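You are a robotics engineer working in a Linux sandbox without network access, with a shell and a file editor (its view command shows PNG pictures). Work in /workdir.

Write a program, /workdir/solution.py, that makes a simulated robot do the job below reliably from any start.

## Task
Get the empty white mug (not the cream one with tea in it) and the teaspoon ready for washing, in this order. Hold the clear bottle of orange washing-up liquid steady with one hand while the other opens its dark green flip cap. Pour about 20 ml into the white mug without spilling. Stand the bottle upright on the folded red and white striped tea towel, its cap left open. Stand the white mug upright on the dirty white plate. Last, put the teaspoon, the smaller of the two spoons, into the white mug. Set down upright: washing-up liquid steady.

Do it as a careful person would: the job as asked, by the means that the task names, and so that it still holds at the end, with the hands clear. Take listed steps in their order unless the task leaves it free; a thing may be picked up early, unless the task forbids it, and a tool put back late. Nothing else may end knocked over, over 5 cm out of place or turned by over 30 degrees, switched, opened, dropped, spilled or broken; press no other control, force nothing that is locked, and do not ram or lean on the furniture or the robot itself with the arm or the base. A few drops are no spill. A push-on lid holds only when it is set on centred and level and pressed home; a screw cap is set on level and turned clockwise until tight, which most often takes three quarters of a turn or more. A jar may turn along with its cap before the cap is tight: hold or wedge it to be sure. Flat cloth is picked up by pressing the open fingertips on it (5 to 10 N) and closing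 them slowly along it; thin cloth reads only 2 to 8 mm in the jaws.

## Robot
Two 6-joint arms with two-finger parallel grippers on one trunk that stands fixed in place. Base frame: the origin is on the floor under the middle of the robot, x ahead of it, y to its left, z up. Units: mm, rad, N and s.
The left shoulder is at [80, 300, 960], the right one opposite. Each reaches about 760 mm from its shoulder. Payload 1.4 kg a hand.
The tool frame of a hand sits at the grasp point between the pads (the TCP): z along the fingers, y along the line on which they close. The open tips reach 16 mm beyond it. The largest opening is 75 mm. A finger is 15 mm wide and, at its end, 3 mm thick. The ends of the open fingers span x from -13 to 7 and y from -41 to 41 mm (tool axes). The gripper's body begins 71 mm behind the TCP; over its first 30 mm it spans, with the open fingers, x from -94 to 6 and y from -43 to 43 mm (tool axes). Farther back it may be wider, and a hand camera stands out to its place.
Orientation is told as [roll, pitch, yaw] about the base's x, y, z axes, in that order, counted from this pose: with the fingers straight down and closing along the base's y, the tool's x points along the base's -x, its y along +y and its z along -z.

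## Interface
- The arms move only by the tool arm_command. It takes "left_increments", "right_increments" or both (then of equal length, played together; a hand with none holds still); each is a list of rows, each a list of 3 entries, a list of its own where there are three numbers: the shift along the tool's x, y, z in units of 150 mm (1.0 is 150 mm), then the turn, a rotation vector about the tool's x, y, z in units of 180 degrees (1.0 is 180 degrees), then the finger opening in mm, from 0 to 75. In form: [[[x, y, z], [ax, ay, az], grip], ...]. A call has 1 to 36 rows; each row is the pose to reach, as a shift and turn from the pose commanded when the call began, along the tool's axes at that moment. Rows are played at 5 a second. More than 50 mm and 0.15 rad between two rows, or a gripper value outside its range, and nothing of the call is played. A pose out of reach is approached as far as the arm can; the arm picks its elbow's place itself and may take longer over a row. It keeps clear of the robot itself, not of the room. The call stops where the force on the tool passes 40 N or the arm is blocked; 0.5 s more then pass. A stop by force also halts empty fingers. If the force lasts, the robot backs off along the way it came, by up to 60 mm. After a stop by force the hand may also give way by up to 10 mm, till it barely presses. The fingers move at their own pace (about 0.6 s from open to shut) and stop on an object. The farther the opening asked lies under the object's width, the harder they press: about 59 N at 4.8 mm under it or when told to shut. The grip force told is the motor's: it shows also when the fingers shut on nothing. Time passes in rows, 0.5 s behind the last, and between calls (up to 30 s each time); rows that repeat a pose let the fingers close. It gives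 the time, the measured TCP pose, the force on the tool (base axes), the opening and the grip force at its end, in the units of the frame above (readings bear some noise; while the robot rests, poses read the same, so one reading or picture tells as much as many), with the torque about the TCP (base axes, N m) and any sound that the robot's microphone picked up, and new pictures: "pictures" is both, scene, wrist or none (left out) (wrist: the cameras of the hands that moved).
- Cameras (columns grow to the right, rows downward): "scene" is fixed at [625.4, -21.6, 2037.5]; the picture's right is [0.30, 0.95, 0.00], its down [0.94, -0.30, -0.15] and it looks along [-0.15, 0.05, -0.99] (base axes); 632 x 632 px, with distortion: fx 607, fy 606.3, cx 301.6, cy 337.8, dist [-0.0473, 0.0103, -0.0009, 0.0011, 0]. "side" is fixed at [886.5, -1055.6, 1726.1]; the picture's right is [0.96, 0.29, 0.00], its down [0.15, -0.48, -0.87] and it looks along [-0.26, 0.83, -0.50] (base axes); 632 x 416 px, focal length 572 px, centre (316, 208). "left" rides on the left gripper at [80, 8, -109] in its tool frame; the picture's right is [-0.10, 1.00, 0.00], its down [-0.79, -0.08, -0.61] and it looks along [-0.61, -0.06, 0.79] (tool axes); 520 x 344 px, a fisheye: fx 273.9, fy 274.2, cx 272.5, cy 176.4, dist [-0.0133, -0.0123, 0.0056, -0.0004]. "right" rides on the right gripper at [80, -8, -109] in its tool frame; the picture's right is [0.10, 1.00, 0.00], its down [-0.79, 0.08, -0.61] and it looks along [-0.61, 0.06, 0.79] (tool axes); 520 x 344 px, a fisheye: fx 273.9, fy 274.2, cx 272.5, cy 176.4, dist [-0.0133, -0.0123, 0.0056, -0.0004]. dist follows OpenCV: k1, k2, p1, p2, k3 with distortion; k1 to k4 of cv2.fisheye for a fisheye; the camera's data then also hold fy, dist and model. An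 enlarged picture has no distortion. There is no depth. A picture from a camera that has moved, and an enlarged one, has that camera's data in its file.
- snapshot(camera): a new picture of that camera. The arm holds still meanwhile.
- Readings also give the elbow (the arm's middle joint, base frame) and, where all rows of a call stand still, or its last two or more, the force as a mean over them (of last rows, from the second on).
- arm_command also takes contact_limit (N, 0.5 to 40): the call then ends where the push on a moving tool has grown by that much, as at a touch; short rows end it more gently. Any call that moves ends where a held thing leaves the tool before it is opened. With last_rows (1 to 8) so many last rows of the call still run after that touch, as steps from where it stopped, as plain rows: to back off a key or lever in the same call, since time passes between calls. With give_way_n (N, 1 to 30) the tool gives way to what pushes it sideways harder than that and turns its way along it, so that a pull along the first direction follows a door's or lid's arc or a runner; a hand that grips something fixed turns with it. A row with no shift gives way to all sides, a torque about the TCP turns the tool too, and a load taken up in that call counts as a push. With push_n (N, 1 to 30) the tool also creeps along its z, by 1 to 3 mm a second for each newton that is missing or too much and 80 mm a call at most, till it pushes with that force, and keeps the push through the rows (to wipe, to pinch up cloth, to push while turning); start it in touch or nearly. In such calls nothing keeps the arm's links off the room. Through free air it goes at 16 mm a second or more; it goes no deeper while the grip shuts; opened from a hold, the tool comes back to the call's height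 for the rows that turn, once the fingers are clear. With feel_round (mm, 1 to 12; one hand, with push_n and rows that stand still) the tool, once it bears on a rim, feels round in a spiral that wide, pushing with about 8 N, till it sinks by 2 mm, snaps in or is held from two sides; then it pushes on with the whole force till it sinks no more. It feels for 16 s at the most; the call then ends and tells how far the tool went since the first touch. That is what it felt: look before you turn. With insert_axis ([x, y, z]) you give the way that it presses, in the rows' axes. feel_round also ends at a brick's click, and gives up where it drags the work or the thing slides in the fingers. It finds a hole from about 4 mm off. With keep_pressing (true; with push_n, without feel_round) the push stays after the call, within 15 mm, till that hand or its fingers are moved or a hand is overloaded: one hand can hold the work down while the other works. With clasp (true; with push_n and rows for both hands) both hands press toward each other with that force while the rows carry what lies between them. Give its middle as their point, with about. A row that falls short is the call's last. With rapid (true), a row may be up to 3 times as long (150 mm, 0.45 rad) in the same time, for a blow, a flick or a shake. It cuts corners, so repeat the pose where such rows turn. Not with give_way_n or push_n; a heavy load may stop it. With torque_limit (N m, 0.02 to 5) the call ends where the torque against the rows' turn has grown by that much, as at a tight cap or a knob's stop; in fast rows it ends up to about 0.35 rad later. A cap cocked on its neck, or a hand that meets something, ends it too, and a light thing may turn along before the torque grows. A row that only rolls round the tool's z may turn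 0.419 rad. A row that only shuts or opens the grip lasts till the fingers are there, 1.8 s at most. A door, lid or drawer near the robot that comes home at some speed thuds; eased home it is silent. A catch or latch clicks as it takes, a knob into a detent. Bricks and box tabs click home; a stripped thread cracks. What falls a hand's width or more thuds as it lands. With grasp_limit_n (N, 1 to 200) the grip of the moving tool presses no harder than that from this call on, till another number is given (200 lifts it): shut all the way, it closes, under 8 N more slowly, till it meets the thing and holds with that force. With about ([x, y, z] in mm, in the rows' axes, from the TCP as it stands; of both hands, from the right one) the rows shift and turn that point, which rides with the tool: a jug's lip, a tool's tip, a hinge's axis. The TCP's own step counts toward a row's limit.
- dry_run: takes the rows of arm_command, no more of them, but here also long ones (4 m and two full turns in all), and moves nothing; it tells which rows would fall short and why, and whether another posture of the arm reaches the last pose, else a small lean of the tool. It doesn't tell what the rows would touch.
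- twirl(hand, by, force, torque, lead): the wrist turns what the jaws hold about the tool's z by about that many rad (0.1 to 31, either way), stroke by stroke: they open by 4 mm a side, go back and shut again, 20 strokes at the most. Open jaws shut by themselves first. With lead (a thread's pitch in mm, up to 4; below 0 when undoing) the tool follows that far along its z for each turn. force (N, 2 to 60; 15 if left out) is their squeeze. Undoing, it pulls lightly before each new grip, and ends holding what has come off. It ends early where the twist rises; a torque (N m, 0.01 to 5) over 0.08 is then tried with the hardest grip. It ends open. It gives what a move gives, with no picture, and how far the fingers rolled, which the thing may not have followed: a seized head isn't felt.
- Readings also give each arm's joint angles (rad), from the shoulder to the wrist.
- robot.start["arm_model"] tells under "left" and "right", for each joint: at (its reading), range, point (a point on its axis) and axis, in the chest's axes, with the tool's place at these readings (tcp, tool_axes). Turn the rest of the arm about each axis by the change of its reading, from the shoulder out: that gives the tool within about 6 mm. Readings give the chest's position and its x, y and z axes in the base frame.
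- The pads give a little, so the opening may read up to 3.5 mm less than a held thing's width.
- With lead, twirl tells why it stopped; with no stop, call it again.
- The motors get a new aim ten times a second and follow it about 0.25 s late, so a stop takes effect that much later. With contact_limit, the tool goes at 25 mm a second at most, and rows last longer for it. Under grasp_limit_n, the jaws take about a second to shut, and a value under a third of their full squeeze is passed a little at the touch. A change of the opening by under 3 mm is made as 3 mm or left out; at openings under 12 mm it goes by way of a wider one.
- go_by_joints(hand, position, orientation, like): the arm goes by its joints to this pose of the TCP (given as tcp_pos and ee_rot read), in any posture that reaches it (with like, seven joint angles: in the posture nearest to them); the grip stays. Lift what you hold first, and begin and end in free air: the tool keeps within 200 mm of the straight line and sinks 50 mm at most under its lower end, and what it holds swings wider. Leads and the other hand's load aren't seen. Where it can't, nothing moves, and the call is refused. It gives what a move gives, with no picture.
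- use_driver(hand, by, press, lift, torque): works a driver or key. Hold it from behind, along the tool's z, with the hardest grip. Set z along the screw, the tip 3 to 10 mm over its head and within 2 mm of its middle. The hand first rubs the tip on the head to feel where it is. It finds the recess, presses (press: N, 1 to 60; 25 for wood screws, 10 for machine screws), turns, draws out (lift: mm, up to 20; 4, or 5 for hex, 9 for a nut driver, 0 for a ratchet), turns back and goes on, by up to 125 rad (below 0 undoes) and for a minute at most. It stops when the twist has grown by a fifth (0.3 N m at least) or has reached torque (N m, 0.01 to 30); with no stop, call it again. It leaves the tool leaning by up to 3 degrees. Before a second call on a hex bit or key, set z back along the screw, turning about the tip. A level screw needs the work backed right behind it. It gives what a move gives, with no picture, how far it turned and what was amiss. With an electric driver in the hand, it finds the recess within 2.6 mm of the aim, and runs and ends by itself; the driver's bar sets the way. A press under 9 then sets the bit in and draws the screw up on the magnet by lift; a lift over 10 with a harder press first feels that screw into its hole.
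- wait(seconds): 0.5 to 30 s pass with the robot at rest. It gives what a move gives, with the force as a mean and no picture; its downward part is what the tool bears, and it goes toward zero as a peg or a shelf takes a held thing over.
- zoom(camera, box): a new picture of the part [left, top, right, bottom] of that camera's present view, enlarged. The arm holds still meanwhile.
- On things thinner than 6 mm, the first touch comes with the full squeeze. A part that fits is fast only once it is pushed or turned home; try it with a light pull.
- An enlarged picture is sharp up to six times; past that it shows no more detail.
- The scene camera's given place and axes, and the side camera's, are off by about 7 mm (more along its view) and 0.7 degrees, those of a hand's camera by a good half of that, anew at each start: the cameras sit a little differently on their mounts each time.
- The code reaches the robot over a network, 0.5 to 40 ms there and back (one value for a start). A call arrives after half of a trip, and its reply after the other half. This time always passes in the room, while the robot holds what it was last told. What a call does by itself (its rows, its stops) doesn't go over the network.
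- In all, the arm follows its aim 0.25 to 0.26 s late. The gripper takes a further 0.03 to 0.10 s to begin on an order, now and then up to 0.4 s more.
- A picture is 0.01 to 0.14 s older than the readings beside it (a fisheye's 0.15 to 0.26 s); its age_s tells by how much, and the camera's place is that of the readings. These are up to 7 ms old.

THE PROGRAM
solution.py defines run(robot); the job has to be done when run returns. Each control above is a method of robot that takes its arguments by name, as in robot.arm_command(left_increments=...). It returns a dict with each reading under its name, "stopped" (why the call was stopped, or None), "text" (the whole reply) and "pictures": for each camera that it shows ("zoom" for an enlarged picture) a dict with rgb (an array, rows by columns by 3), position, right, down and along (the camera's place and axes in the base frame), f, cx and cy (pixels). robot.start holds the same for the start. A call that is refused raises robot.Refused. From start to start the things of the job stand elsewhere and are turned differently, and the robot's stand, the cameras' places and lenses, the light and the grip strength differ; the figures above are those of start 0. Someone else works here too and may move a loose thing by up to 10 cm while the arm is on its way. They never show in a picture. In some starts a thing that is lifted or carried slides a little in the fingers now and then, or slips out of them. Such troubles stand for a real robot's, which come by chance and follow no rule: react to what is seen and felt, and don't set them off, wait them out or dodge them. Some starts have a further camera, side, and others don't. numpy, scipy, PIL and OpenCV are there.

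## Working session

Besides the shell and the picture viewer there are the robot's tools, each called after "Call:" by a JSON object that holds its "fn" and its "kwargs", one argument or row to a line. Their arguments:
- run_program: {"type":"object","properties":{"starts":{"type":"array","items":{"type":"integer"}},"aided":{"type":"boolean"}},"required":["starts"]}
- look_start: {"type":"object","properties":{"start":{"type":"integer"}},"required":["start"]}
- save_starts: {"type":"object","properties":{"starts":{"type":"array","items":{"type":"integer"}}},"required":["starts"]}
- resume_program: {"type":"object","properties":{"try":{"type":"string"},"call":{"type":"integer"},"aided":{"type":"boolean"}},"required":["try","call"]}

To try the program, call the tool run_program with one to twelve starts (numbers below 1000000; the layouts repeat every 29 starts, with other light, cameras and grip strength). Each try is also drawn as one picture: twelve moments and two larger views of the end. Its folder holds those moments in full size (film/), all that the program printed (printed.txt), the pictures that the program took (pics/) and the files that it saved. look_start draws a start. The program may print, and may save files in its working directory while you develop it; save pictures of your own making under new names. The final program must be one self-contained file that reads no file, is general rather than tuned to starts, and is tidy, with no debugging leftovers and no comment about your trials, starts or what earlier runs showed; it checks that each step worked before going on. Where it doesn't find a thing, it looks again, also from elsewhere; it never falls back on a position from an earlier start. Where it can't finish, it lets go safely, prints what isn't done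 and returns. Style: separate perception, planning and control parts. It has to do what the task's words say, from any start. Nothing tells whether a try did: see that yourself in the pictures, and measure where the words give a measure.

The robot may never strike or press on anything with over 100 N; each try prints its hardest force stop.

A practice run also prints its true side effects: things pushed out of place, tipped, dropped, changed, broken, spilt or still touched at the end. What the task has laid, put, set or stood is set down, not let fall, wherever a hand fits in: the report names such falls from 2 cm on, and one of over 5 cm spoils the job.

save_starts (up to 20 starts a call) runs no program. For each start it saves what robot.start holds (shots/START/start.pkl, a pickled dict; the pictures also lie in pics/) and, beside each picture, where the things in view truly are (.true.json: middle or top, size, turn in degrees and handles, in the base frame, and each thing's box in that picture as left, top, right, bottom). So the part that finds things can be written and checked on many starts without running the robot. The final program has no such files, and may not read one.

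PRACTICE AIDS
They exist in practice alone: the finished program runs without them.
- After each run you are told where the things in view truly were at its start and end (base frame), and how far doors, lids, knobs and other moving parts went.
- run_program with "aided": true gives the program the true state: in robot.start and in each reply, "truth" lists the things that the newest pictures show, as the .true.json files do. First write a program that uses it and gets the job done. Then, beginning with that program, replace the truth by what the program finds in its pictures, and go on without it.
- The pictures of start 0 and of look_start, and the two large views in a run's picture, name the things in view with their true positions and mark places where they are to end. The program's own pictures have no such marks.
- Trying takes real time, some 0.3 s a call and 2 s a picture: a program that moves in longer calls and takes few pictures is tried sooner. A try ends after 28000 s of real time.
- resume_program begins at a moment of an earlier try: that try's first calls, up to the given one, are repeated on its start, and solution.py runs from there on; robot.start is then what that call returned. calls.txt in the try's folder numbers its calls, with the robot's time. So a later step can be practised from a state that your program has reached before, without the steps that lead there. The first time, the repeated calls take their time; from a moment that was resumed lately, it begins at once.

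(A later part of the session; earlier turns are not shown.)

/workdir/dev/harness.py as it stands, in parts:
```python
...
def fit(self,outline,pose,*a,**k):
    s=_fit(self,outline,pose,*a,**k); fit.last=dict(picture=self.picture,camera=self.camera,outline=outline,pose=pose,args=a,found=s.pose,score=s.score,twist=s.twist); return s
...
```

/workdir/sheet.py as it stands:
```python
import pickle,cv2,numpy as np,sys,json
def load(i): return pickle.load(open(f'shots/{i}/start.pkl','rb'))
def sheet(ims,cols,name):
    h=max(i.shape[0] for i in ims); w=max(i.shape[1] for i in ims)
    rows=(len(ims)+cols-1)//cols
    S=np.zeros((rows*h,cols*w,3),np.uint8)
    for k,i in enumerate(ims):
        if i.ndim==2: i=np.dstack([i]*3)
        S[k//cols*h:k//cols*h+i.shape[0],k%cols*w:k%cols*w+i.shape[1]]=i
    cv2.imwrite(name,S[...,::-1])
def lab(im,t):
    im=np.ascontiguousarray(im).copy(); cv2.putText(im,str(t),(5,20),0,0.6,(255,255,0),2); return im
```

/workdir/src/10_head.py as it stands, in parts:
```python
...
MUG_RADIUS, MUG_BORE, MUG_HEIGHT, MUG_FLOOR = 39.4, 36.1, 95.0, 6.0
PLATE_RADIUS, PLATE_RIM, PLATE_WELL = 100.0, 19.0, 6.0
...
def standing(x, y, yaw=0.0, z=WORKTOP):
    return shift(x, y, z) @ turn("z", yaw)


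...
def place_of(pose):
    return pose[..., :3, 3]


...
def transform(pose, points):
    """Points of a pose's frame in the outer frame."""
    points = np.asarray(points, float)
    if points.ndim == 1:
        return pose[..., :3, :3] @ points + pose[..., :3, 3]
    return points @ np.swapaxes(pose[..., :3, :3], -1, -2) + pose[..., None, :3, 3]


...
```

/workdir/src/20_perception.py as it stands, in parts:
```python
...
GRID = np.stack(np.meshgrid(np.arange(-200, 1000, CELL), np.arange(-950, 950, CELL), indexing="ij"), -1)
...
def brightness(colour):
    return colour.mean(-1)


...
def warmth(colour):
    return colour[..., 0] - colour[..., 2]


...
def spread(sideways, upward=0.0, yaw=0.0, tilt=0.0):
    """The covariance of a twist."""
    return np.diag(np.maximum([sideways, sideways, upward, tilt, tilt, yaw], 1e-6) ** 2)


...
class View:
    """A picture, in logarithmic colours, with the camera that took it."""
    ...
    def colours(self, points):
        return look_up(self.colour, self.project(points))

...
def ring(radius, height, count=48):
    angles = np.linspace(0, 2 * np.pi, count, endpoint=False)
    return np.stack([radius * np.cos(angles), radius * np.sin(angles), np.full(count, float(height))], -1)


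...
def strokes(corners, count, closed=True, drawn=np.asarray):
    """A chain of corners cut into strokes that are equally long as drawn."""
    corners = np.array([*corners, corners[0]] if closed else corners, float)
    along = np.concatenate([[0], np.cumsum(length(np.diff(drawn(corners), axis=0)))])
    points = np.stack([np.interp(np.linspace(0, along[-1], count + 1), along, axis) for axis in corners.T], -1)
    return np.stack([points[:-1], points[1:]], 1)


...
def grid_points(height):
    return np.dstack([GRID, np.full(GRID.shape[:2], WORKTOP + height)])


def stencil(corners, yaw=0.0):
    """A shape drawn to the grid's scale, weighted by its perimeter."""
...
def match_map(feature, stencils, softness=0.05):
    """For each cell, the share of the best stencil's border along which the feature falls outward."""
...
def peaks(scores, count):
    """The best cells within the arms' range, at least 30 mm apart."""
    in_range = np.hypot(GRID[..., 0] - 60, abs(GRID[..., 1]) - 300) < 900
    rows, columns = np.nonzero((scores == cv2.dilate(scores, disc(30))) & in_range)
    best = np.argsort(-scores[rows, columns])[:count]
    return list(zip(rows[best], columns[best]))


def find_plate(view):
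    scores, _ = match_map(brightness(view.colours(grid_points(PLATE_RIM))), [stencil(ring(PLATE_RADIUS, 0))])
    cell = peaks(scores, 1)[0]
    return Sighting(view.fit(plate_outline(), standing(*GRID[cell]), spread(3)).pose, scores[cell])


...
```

```bash
cd /workdir; head -20 runs/028_start13/printed.txt; head -8 runs/028_start14/printed.txt; ls runs/028_start17/pics | tail -30 | grep png
```

```text
[6 9s] note bottle (483,157,900,69) 0.58 lid 0 bottle@[ 472  160 1007] y71.0 t0
[7 9s] note mug (608,282,899,-168) 0.93  mug@[577 282 947] y-168.0 t0
[8 9s] note spoon (540,-389,900,86) 0.74  spoon@[ 533 -391  907] y87.0 t0
[30 46s] shut 7.9
[30 46s] gripped left mug y-37 p29 gap 7.9 miss [ 0.   0.5 -0.4]
[33 50s] lifted mug w 2.3 z 934.0 gap 7.7
[39 68s] set mug (540,-120,906,-167) miss [ 9.6 -8.5  9.5]
[44 75s] note bottle (483,157,900,69) 0.58 lid 0 bottle@[ 472  160 1007] y71.0 t0
[46 75s] note mug (781,-195,900,-72) 0.92  mug@[579 286 979] y-168.0 t2
[47 75s] note spoon (540,-388,900,86) 0.75  spoon@[ 533 -391  907] y87.0 t0
[47 75s] TROUBLE no hand can take the mug where it is
Looking again, as no hand can take the mug where it is.
[49 75s] note bottle (483,157,900,69) 0.58 lid 0 bottle@[ 472  160 1007] y71.0 t0
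[50 75s] note mug (781,-195,900,-72) 0.92  mug@[579 286 979] y-168.0 t2
[51 75s] note spoon (540,-389,900,86) 0.74  spoon@[ 533 -391  907] y87.0 t0
[59 105s] TROUBLE no hand can take the mug where it is
Looking again, as no hand can take the mug where it is.
[61 105s] note bottle (483,157,900,69) 0.58 lid 0 bottle@[ 472  160 1007] y71.0 t0
[62 105s] note mug (781,-195,900,-72) 0.92  mug@[579 286 979] y-168.0 t2
[63 105s] note spoon (540,-388,900,86) 0.75  spoon@[ 533 -391  907] y87.0 t0
[6 9s] note bottle (520,-37,899,-133) 0.72 lid 0 bottle@[ 520  -44 1007] y-134.0 t0
[7 9s] note mug (502,305,899,-162) 0.90  mug@[485 294 947] y-163.0 t0
[8 9s] note spoon (466,-358,899,172) 0.64  spoon@[ 467 -366  907] y173.0 t0
[16 29s] TROUBLE there is no place to take the mug anew
Looking again, as there is no place to take the mug anew.
[18 29s] note bottle (520,-37,899,-133) 0.71 lid 0 bottle@[ 520  -44 1007] y-134.0 t0
[19 29s] note mug (502,305,900,-162) 0.90  mug@[485 294 947] y-163.0 t0
[20 29s] note spoon (466,-358,899,172) 0.64  spoon@[ 467 -366  907] y173.0 t0
049_scene.png
050_zoom.png
051_zoom.png
052_zoom.png
053_zoom.png
059_right.png
062_right.png
073_right.png
075_right.png
076_zoom.png
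079_right.png
080_zoom.png
082_right.png
083_zoom.png
088_zoom.png
```

View /workdir/runs/028_start13/film.png

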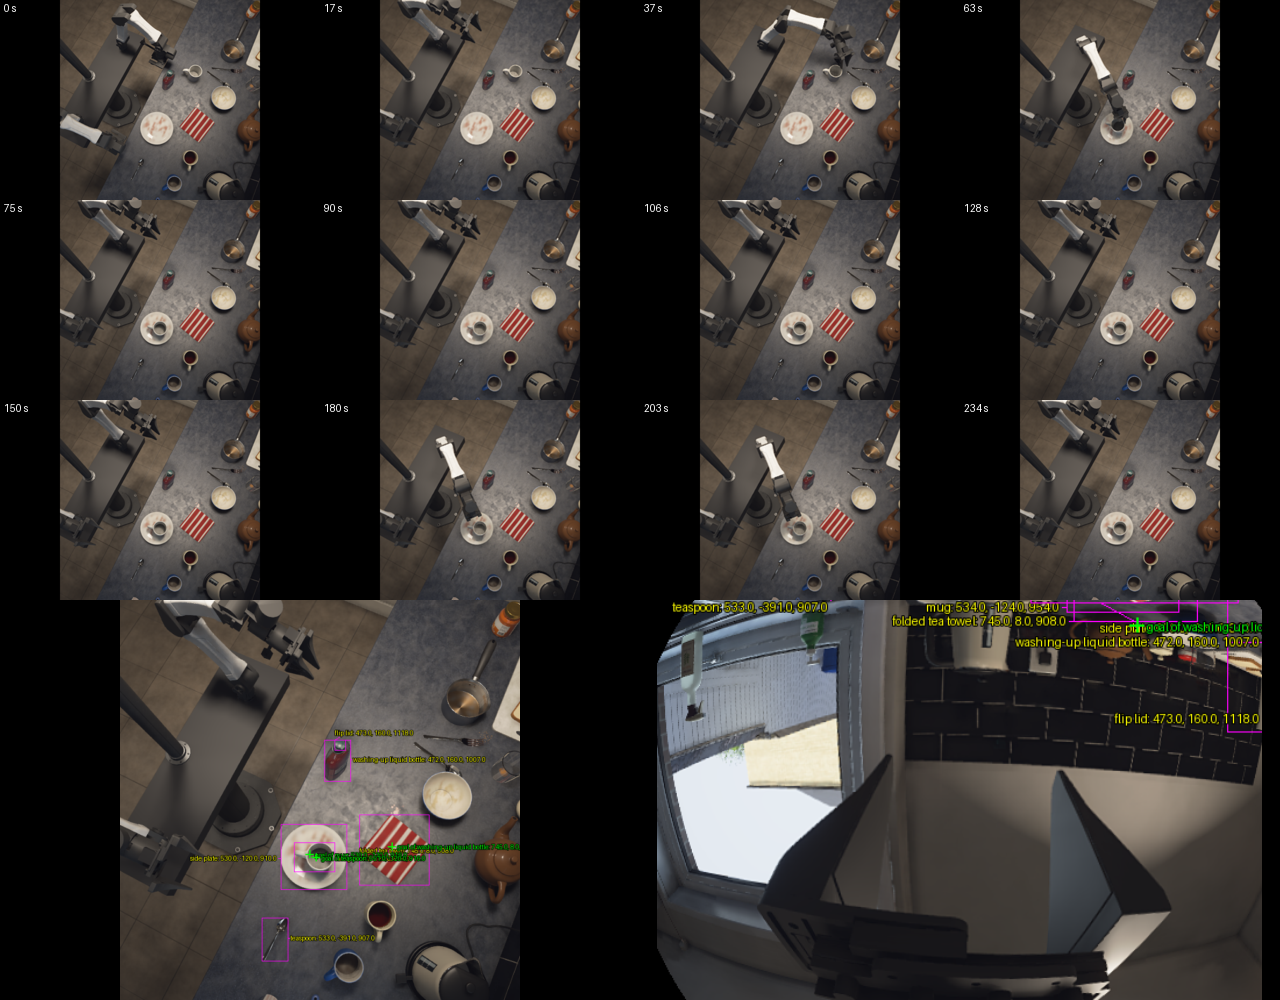

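```bash
cd /workdir; python3 - <<'EOF'
import cv2,glob,numpy as np
rows=[]
for r in ('028_start17','028_start14','028_start5'):
    fs=sorted(glob.glob(f'runs/{r}/pics/*.png'))[-9:]
    R=[f for f in fs if 'right' in f][-5:-1]; Z=[f for f in fs if 'zoom' in f][-4:]
    rows.append(np.hstack([cv2.resize(cv2.imread(f)[:300,110:410],(260,260)) for f in R[-3:-1]]+[cv2.resize(cv2.imread(f),(260,260)) for f in Z]))
cv2.imwrite('view/a.png',np.uint8(255*(np.vstack(rows)/255.)**.75))
EOF
```

```text
(no output)
```

View /workdir/view/a.png

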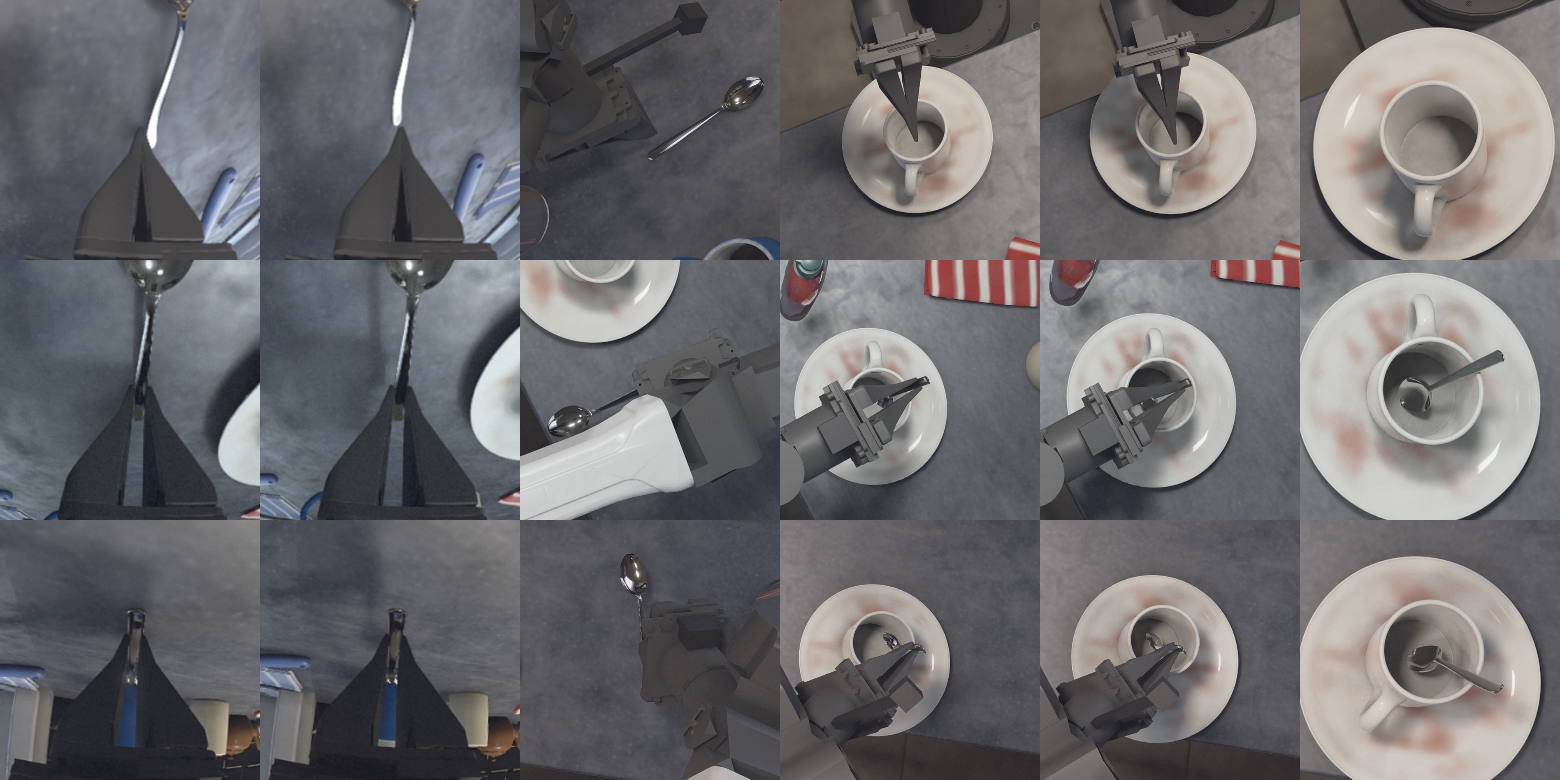

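```bash
cd /workdir; ls runs/027_start14/pics | grep png | tr '\n' ' '; python3 - <<'EOF'
import cv2,glob,numpy as np
fs=sorted(glob.glob('runs/027_start14/pics/*.png'))
from sheet import *
ims=[lab(cv2.resize(cv2.imread(f)[...,::-1].copy(),(300,300)),f.split('/')[-1]) for f in fs if 'scene' not in f and 'side' not in f][2:27]
sheet(ims,5,'view/a.png')
EOF
```

```text
000_left.png 000_right.png 000_scene.png 000_side.png 006_scene.png 007_zoom.png 008_zoom.png 009_zoom.png 013_left.png 018_right.png 025_right.png 028_right.png 034_right.png 051_left.png 055_zoom.png 061_zoom.png 076_zoom.png 081_zoom.png 098_scene.png 099_zoom.png 100_zoom.png 101_zoom.png 106_left.png 110_left.png 128_scene.png 129_zoom.png 130_zoom.png 131_zoom.png 132_zoom.png 133_zoom.png 138_right.png 141_right.png 159_scene.png 160_zoom.png 161_zoom.png 162_zoom.png 163_zoom.png 168_right.png 171_right.png 
```

View /workdir/view/a.png

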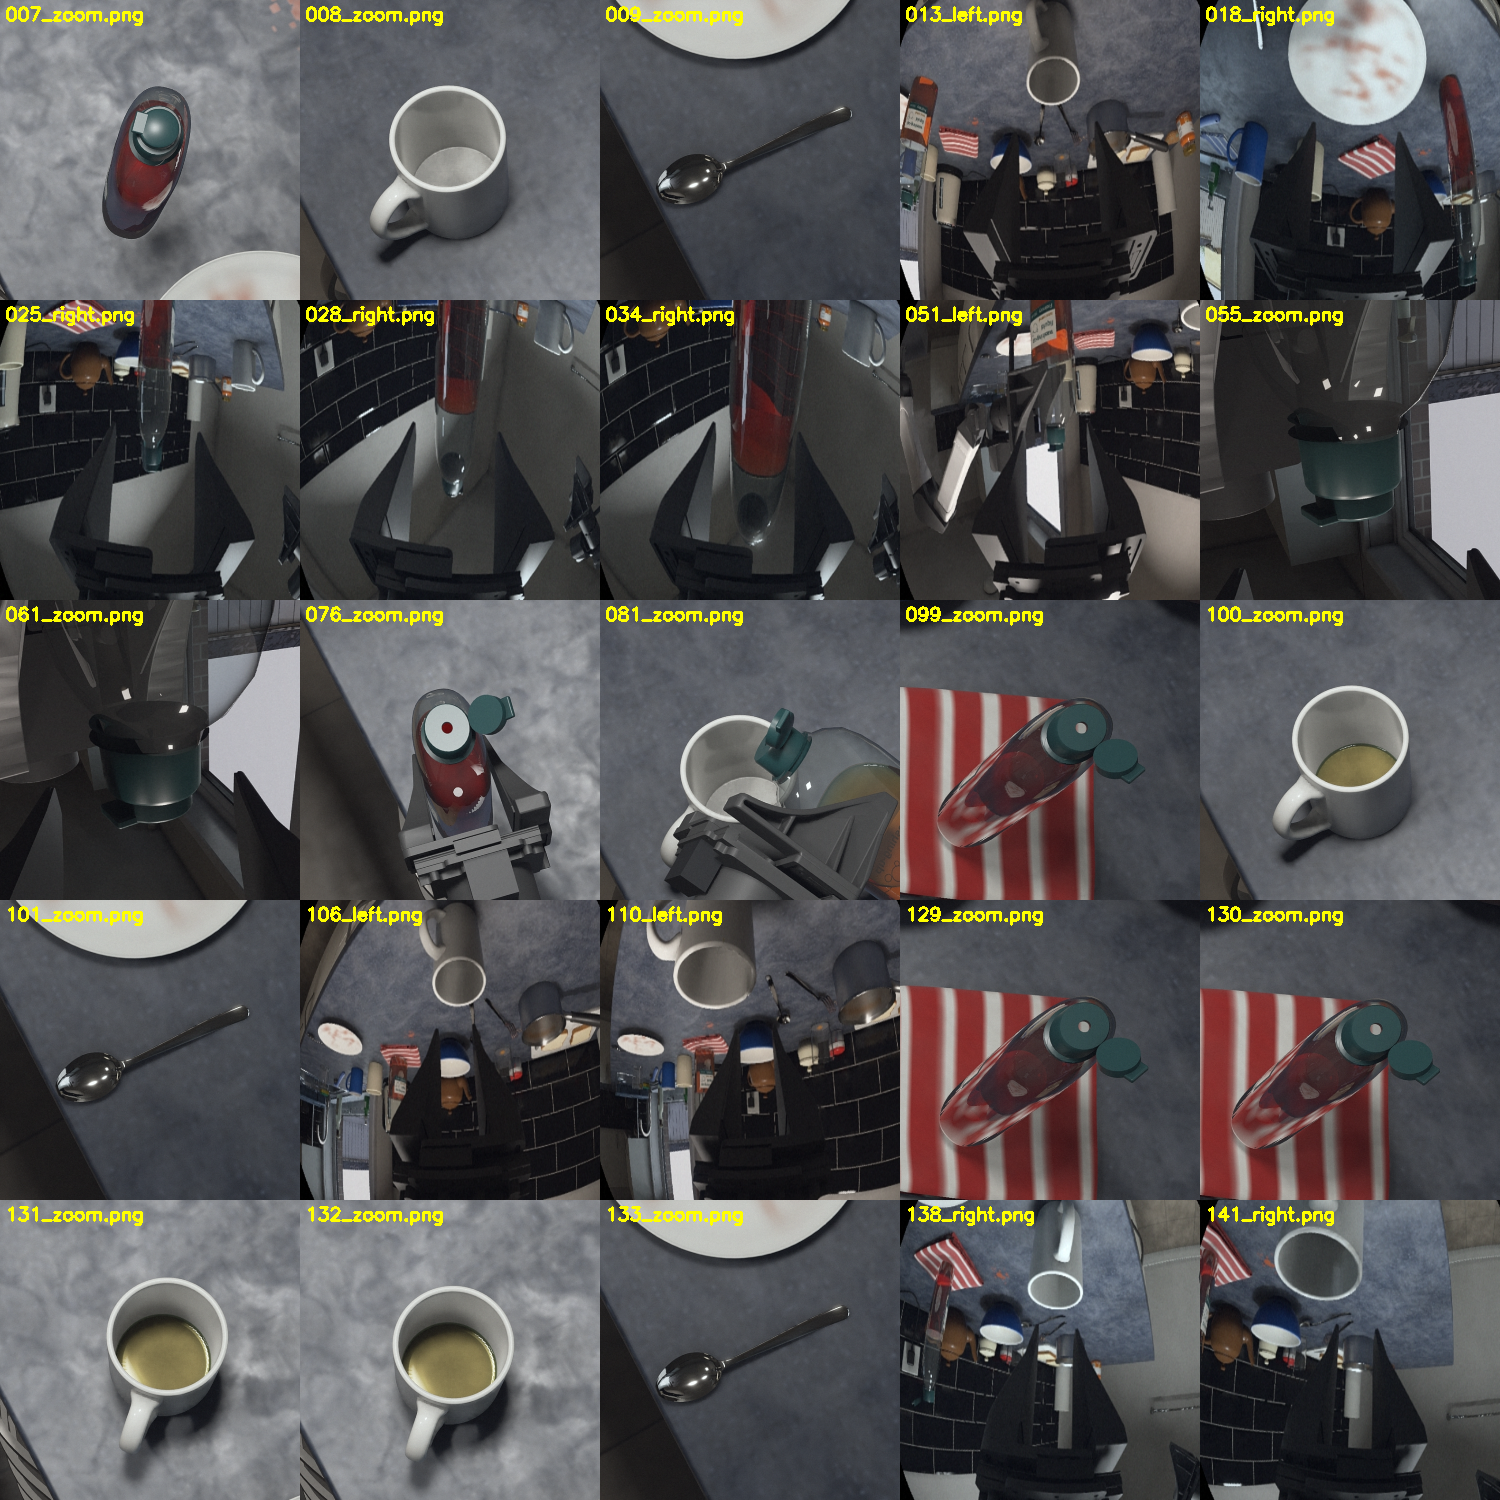

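```bash
cd /workdir; export PYTHONPATH=$PYTHONPATH:.; cat dev/looks.py; cat > /tmp/t.py <<'EOF'
import json,glob
for f in ('10_head','20_perception'): exec(open(f'src/{f}.py').read())
from PIL import Image
def pic(f):
    d=json.load(open(f[:-4]+'.json')); d['rgb']=np.array(Image.open(f).convert('RGB')); return d
fs=[sorted(glob.glob(r+'/pics/*scene.png'))[1] for r in sorted(glob.glob('runs/023*')+glob.glob('runs/024*'))]+sorted(glob.glob('runs/027*/pics/*scene.png'))[1:]+[sorted(glob.glob(r+'/pics/*scene.png'))[-1] for r in glob.glob('runs/028*')]
for f in fs:
    view=View(pic(f)); plate=find_plate(view).pose
    white = np.median(view.colours(transform(plate, ring(PLATE_RADIUS - 9, PLATE_RIM - 3))), 0)
    band = np.vstack([ring(MUG_RADIUS + 1, 0)[[*range(48), 0]], ring(MUG_BORE - 2, 0)[[0, *range(47, -1, -1)]]])
    scores, _ = match_map(brightness(view.colours(grid_points(MUG_HEIGHT))), [stencil(band)])
    out=[]
    for cell in [GRID[c] for c in peaks(scores, 8)]+[place_of(plate)[:2]]:
        mug = view.fit(strokes(ring(MUG_RADIUS, MUG_HEIGHT), 48), standing(*cell), spread(3))
        rim = np.median(view.colours(transform(mug.pose, ring(MUG_RADIUS - 2, MUG_HEIGHT))), 0) - white
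        if mug.score>.5: out.append((mug.score - 3 * abs(warmth(rim)) + 2 * min(brightness(rim) + 0.1, 0),'(%d,%d s%.2f w%.2f b%.2f)'%(*place_of(mug.pose)[:2],mug.score,warmth(rim),brightness(rim))))
    print(f[5:17],*[o[1] for o in sorted(out,reverse=True)[:4]])
EOF
python3 /tmp/t.py
```

```text
import pickle,glob,numpy as np
def look(i):
    d=pickle.load(open(glob.glob(f'/workdir/runs/02[34]_start{i}/look.pkl')[0],'rb'))
    T={}
    for t in d['truth']:
        k={'washing-up liquid bottle':'bottle','folded tea towel':'towel','side plate':'plate','teaspoon':'spoon','flip lid':'lid'}.get(t['name'],t['name'])
        if k in T: continue
        c=np.array(t['centre'],float); yaw=np.radians(t.get('yaw',0))
        if k=='mug': c[:2]-=19*np.array([np.cos(yaw),np.sin(yaw)])
        T[k]=np.array([c[0],c[1],yaw])
    d['T']=T
    return d
023_start0/p (472,207 s0.86 w-0.02 b-0.02) (789,-194 s0.88 w0.11 b-0.20) (11,459 s0.53 w-0.01 b-0.39) (767,-357 s0.93 w-0.15 b-0.43)
023_start1/p (591,343 s0.85 w-0.00 b0.02) (788,-198 s0.87 w0.11 b-0.18) (764,-361 s0.93 w-0.11 b-0.39) (123,395 s0.53 w0.01 b-0.47)
023_start2/p (596,261 s0.85 w-0.01 b0.02) (782,-134 s0.90 w0.10 b-0.14) (760,-297 s0.92 w-0.12 b-0.32)
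023_start3/p (478,324 s0.84 w-0.00 b-0.04) (788,-91 s0.89 w0.11 b-0.23) (761,-255 s0.71 w-0.14 b-0.34)
023_start4/p (557,384 s0.83 w-0.00 b0.08) (807,-186 s0.86 w0.13 b-0.32) (784,-349 s0.92 w-0.13 b-0.49)
023_start5/p (552,340 s0.82 w-0.01 b0.04) (766,-173 s0.83 w0.12 b-0.19) (745,-335 s0.92 w-0.15 b-0.42) (128,458 s0.54 w0.01 b-0.48)
023_start6/p (500,164 s0.85 w-0.01 b0.00) (733,-241 s0.90 w0.11 b-0.21) (-7,-39 s0.54 w-0.00 b-0.35) (711,-405 s0.93 w-0.15 b-0.38)
023_start7/p (449,298 s0.87 w-0.01 b0.06) (782,-90 s0.87 w0.11 b-0.13)
023_start8/p (459,432 s0.82 w-0.01 b0.08) (711,-139 s0.84 w0.12 b-0.17) (687,-303 s0.93 w-0.11 b-0.40) (-2,43 s0.51 w-0.05 b-0.79)
023_start9/p (549,361 s0.83 w-0.01 b0.14) (839,-159 s0.86 w0.12 b-0.27) (3,19 s0.53 w-0.06 b-0.73)
024_start10/ (473,271 s0.83 w-0.02 b0.04) (782,-197 s0.85 w0.12 b-0.14) (757,-362 s0.93 w-0.14 b-0.38) (25,33 s0.51 w-0.04 b-0.83)
024_start11/ (522,227 s0.83 w-0.00 b0.06) (818,-245 s0.85 w0.13 b-0.24) (794,-410 s0.93 w-0.15 b-0.44) (16,40 s0.52 w-0.04 b-0.73)
024_start12/ (638,339 s0.84 w-0.01 b0.02) (828,-247 s0.63 w0.08 b-0.31)
024_start13/ (609,283 s0.84 w-0.02 b0.04) (780,-194 s0.88 w0.11 b-0.16) (754,-356 s0.91 w-0.18 b-0.40)
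024_start14/ (503,306 s0.86 w-0.01 b0.06) (774,-284 s0.86 w0.11 b-0.29) (749,-446 s0.92 w-0.15 b-0.43) (133,566 s0.57 w-0.02 b-0.52)
024_start15/ (457,209 s0.85 w-0.00 b0.02) (766,-150 s0.90 w0.10 b-0.15) (745,-311 s0.92 w-0.17 b-0.38)
024_start16/ (473,338 s0.82 w-0.03 b0.09) (773,-188 s0.87 w0.11 b-0.15) (50,469 s0.55 w0.02 b-0.36) (751,-351 s0.59 w-0.15 b-0.45)
024_start17/ (501,255 s0.90 w-0.01 b0.03) (784,-302 s0.89 w0.11 b-0.29) (2,531 s0.56 w0.00 b-0.51) (760,-465 s0.92 w-0.14 b-0.49)
024_start18/ (691,-171 s0.82 w-0.01 b0.15) (444,-721 s0.85 w0.10 b-0.12) (311,-817 s0.91 w-0.15 b-0.31) (180,-295 s0.69 w-0.02 b-0.46)
024_start19/ (511,387 s0.83 w-0.02 b0.08) (767,-210 s0.83 w0.10 b-0.21) (744,-376 s0.92 w-0.10 b-0.44)
027_start14/ (503,306 s0.86 w-0.01 b0.05) (774,-284 s0.86 w0.11 b-0.30) (749,-446 s0.92 w-0.14 b-0.43) (132,568 s0.56 w-0.02 b-0.52)
027_start14/ (503,306 s0.87 w0.04 b-0.02) (774,-283 s0.86 w0.10 b-0.30) (749,-446 s0.93 w-0.13 b-0.43) (132,566 s0.56 w-0.01 b-0.52)
027_start14/ (507,14 s0.78 w0.00 b0.04) (774,-283 s0.86 w0.11 b-0.29) (749,-446 s0.92 w-0.12 b-0.43) (139,567 s0.56 w-0.02 b-0.52)
027_start14/ (536,-195 s0.70 w0.00 b-0.10) (536,-196 s0.69 w0.00 b-0.20) (774,-283 s0.86 w0.11 b-0.28) (749,-446 s0.93 w-0.13 b-0.41)
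028_start14/ (529,-210 s0.71 w-0.00 b-0.11) (529,-210 s0.71 w-0.00 b-0.13) (774,-284 s0.86 w0.10 b-0.28) (749,-446 s0.92 w-0.13 b-0.41)
028_start17/ (504,-191 s0.68 w-0.01 b-0.16) (504,-191 s0.68 w-0.00 b-0.18) (784,-302 s0.88 w0.11 b-0.29) (10,525 s0.55 w-0.00 b-0.50)
028_start5/p (493,-168 s0.71 w0.00 b-0.05) (494,-168 s0.71 w-0.01 b-0.04) (766,-173 s0.83 w0.11 b-0.17) (745,-335 s0.92 w-0.16 b-0.40)
028_start13/ (780,-194 s0.88 w0.11 b-0.15) (559,-122 s0.73 w-0.04 b-0.33) (558,-122 s0.73 w-0.05 b-0.32) (754,-356 s0.91 w-0.18 b-0.38)
```

```bash
cd /workdir; export PYTHONPATH=$PYTHONPATH:.; python3 - <<'EOF'
s=open('/tmp/t.py').read()
s=s.replace("        if mug.score>.5: out","        ins=np.median(view.colours(transform(mug.pose, np.vstack([ring(r, MUG_HEIGHT) for r in (8,16,24,30)]))), 0) - white\n        if mug.score>.5: out").replace("w%.2f b%.2f)'%(*place_of(mug.pose)[:2],mug.score,warmth(rim),brightness(rim))","w%.2f b%.2f | w%.2f b%.2f R%.2f)'%(*place_of(mug.pose)[:2],mug.score,warmth(rim),brightness(rim),warmth(ins),brightness(ins),ins[0])").replace("[:4]])","[:3]])")
exec(s)
EOF
```

```text
023_start0/p (472,207 s0.86 w-0.02 b-0.02 | w0.02 b-0.36 R-0.35) (789,-194 s0.88 w0.11 b-0.20 | w0.56 b-1.72 R-1.30) (11,459 s0.53 w-0.01 b-0.39 | w-0.00 b-0.40 R-0.41)
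023_start1/p (591,343 s0.85 w-0.00 b0.02 | w0.04 b-0.27 R-0.25) (788,-198 s0.87 w0.11 b-0.18 | w0.58 b-1.69 R-1.26) (764,-361 s0.93 w-0.11 b-0.39 | w0.08 b-0.72 R-0.68)
023_start2/p (596,261 s0.85 w-0.01 b0.02 | w0.02 b-0.39 R-0.38) (782,-134 s0.90 w0.10 b-0.14 | w0.61 b-1.72 R-1.27) (760,-297 s0.92 w-0.12 b-0.32 | w0.08 b-0.76 R-0.72)
023_start3/p (478,324 s0.84 w-0.00 b-0.04 | w0.04 b-0.39 R-0.37) (788,-91 s0.89 w0.11 b-0.23 | w0.56 b-1.70 R-1.28) (761,-255 s0.71 w-0.14 b-0.34 | w0.13 b-1.02 R-0.94)
023_start4/p (557,384 s0.83 w-0.00 b0.08 | w-0.01 b0.18 R0.17) (807,-186 s0.86 w0.13 b-0.32 | w0.71 b-1.58 R-1.17) (784,-349 s0.92 w-0.13 b-0.49 | w0.06 b-0.74 R-0.71)
023_start5/p (552,340 s0.82 w-0.01 b0.04 | w0.05 b-0.32 R-0.29) (766,-173 s0.83 w0.12 b-0.19 | w0.60 b-1.72 R-1.28) (745,-335 s0.92 w-0.15 b-0.42 | w0.09 b-0.72 R-0.67)
023_start6/p (500,164 s0.85 w-0.01 b0.00 | w0.04 b-0.59 R-0.57) (733,-241 s0.90 w0.11 b-0.21 | w0.54 b-1.72 R-1.33) (-7,-39 s0.54 w-0.00 b-0.35 | w-0.16 b-1.54 R-1.60)
023_start7/p (449,298 s0.87 w-0.01 b0.06 | w0.02 b-0.31 R-0.31) (782,-90 s0.87 w0.11 b-0.13 | w0.63 b-1.74 R-1.28)
023_start8/p (459,432 s0.82 w-0.01 b0.08 | w0.02 b-0.11 R-0.10) (711,-139 s0.84 w0.12 b-0.17 | w0.73 b-1.66 R-1.18) (687,-303 s0.93 w-0.11 b-0.40 | w0.08 b-0.63 R-0.59)
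023_start9/p (549,361 s0.83 w-0.01 b0.14 | w0.01 b-0.16 R-0.15) (839,-159 s0.86 w0.12 b-0.27 | w0.69 b-1.44 R-1.04) (3,19 s0.53 w-0.06 b-0.73 | w-0.07 b-1.43 R-1.45)
024_start10/ (473,271 s0.83 w-0.02 b0.04 | w0.04 b-0.17 R-0.15) (782,-197 s0.85 w0.12 b-0.14 | w0.72 b-1.55 R-1.09) (757,-362 s0.93 w-0.14 b-0.38 | w0.11 b-0.59 R-0.54)
024_start11/ (522,227 s0.83 w-0.00 b0.06 | w0.03 b-0.15 R-0.13) (818,-245 s0.85 w0.13 b-0.24 | w0.69 b-1.52 R-1.09) (794,-410 s0.93 w-0.15 b-0.44 | w0.08 b-0.63 R-0.59)
024_start12/ (638,339 s0.84 w-0.01 b0.02 | w0.00 b-0.07 R-0.07) (828,-247 s0.63 w0.08 b-0.31 | w0.79 b-1.53 R-1.06)
024_start13/ (609,283 s0.84 w-0.02 b0.04 | w0.07 b-0.62 R-0.59) (780,-194 s0.88 w0.11 b-0.16 | w0.43 b-1.77 R-1.43) (754,-356 s0.91 w-0.18 b-0.40 | w0.10 b-1.19 R-1.13)
024_start14/ (503,306 s0.86 w-0.01 b0.06 | w0.02 b-0.47 R-0.46) (774,-284 s0.86 w0.11 b-0.29 | w0.58 b-1.71 R-1.29) (749,-446 s0.92 w-0.15 b-0.43 | w0.07 b-0.82 R-0.79)
024_start15/ (457,209 s0.85 w-0.00 b0.02 | w0.02 b-0.75 R-0.74) (766,-150 s0.90 w0.10 b-0.15 | w0.45 b-1.73 R-1.38) (745,-311 s0.92 w-0.17 b-0.38 | w0.06 b-1.14 R-1.10)
024_start16/ (473,338 s0.82 w-0.03 b0.09 | w0.07 b-0.30 R-0.27) (773,-188 s0.87 w0.11 b-0.15 | w0.66 b-1.75 R-1.26) (50,469 s0.55 w0.02 b-0.36 | w0.03 b-0.38 R-0.36)
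024_start17/ (501,255 s0.90 w-0.01 b0.03 | w0.04 b-0.57 R-0.55) (784,-302 s0.89 w0.11 b-0.29 | w0.47 b-1.83 R-1.47) (2,531 s0.56 w0.00 b-0.51 | w0.00 b-0.50 R-0.49)
024_start18/ (691,-171 s0.82 w-0.01 b0.15 | w0.02 b-0.15 R-0.14) (444,-721 s0.85 w0.10 b-0.12 | w0.53 b-1.56 R-1.16) (311,-817 s0.91 w-0.15 b-0.31 | w0.07 b-0.79 R-0.75)
024_start19/ (511,387 s0.83 w-0.02 b0.08 | w0.05 b-0.31 R-0.29) (767,-210 s0.83 w0.10 b-0.21 | w0.68 b-1.40 R-1.01) (744,-376 s0.92 w-0.10 b-0.44 | w0.09 b-0.63 R-0.59)
027_start14/ (503,306 s0.86 w-0.01 b0.05 | w0.02 b-0.47 R-0.46) (774,-284 s0.86 w0.11 b-0.30 | w0.58 b-1.71 R-1.29) (749,-446 s0.92 w-0.14 b-0.43 | w0.07 b-0.82 R-0.78)
027_start14/ (503,306 s0.87 w0.04 b-0.02 | w0.08 b-0.53 R-0.49) (774,-283 s0.86 w0.10 b-0.30 | w0.56 b-1.71 R-1.30) (749,-446 s0.93 w-0.13 b-0.43 | w0.07 b-0.83 R-0.79)
027_start14/ (507,14 s0.78 w0.00 b0.04 | w0.38 b-0.58 R-0.44) (774,-283 s0.86 w0.11 b-0.29 | w0.59 b-1.71 R-1.28) (749,-446 s0.92 w-0.12 b-0.43 | w0.06 b-0.82 R-0.79)
027_start14/ (536,-195 s0.70 w0.00 b-0.10 | w0.39 b-0.77 R-0.62) (536,-196 s0.69 w0.00 b-0.20 | w0.38 b-0.77 R-0.62) (774,-283 s0.86 w0.11 b-0.28 | w0.58 b-1.69 R-1.27)
028_start14/ (529,-210 s0.71 w-0.00 b-0.11 | w0.01 b-0.43 R-0.42) (529,-210 s0.71 w-0.00 b-0.13 | w0.01 b-0.43 R-0.42) (774,-284 s0.86 w0.10 b-0.28 | w0.57 b-1.70 R-1.28)
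028_start17/ (504,-191 s0.68 w-0.01 b-0.16 | w0.01 b-0.51 R-0.51) (504,-191 s0.68 w-0.00 b-0.18 | w0.01 b-0.51 R-0.51) (784,-302 s0.88 w0.11 b-0.29 | w0.45 b-1.83 R-1.48)
028_start5/p (493,-168 s0.71 w0.00 b-0.05 | w0.04 b-0.40 R-0.38) (494,-168 s0.71 w-0.01 b-0.04 | w0.04 b-0.40 R-0.38) (766,-173 s0.83 w0.11 b-0.17 | w0.59 b-1.69 R-1.25)
028_start13/ (780,-194 s0.88 w0.11 b-0.15 | w0.44 b-1.77 R-1.42) (559,-122 s0.73 w-0.04 b-0.33 | w0.01 b-0.73 R-0.73) (558,-122 s0.73 w-0.05 b-0.32 | w0.01 b-0.74 R-0.74)
```

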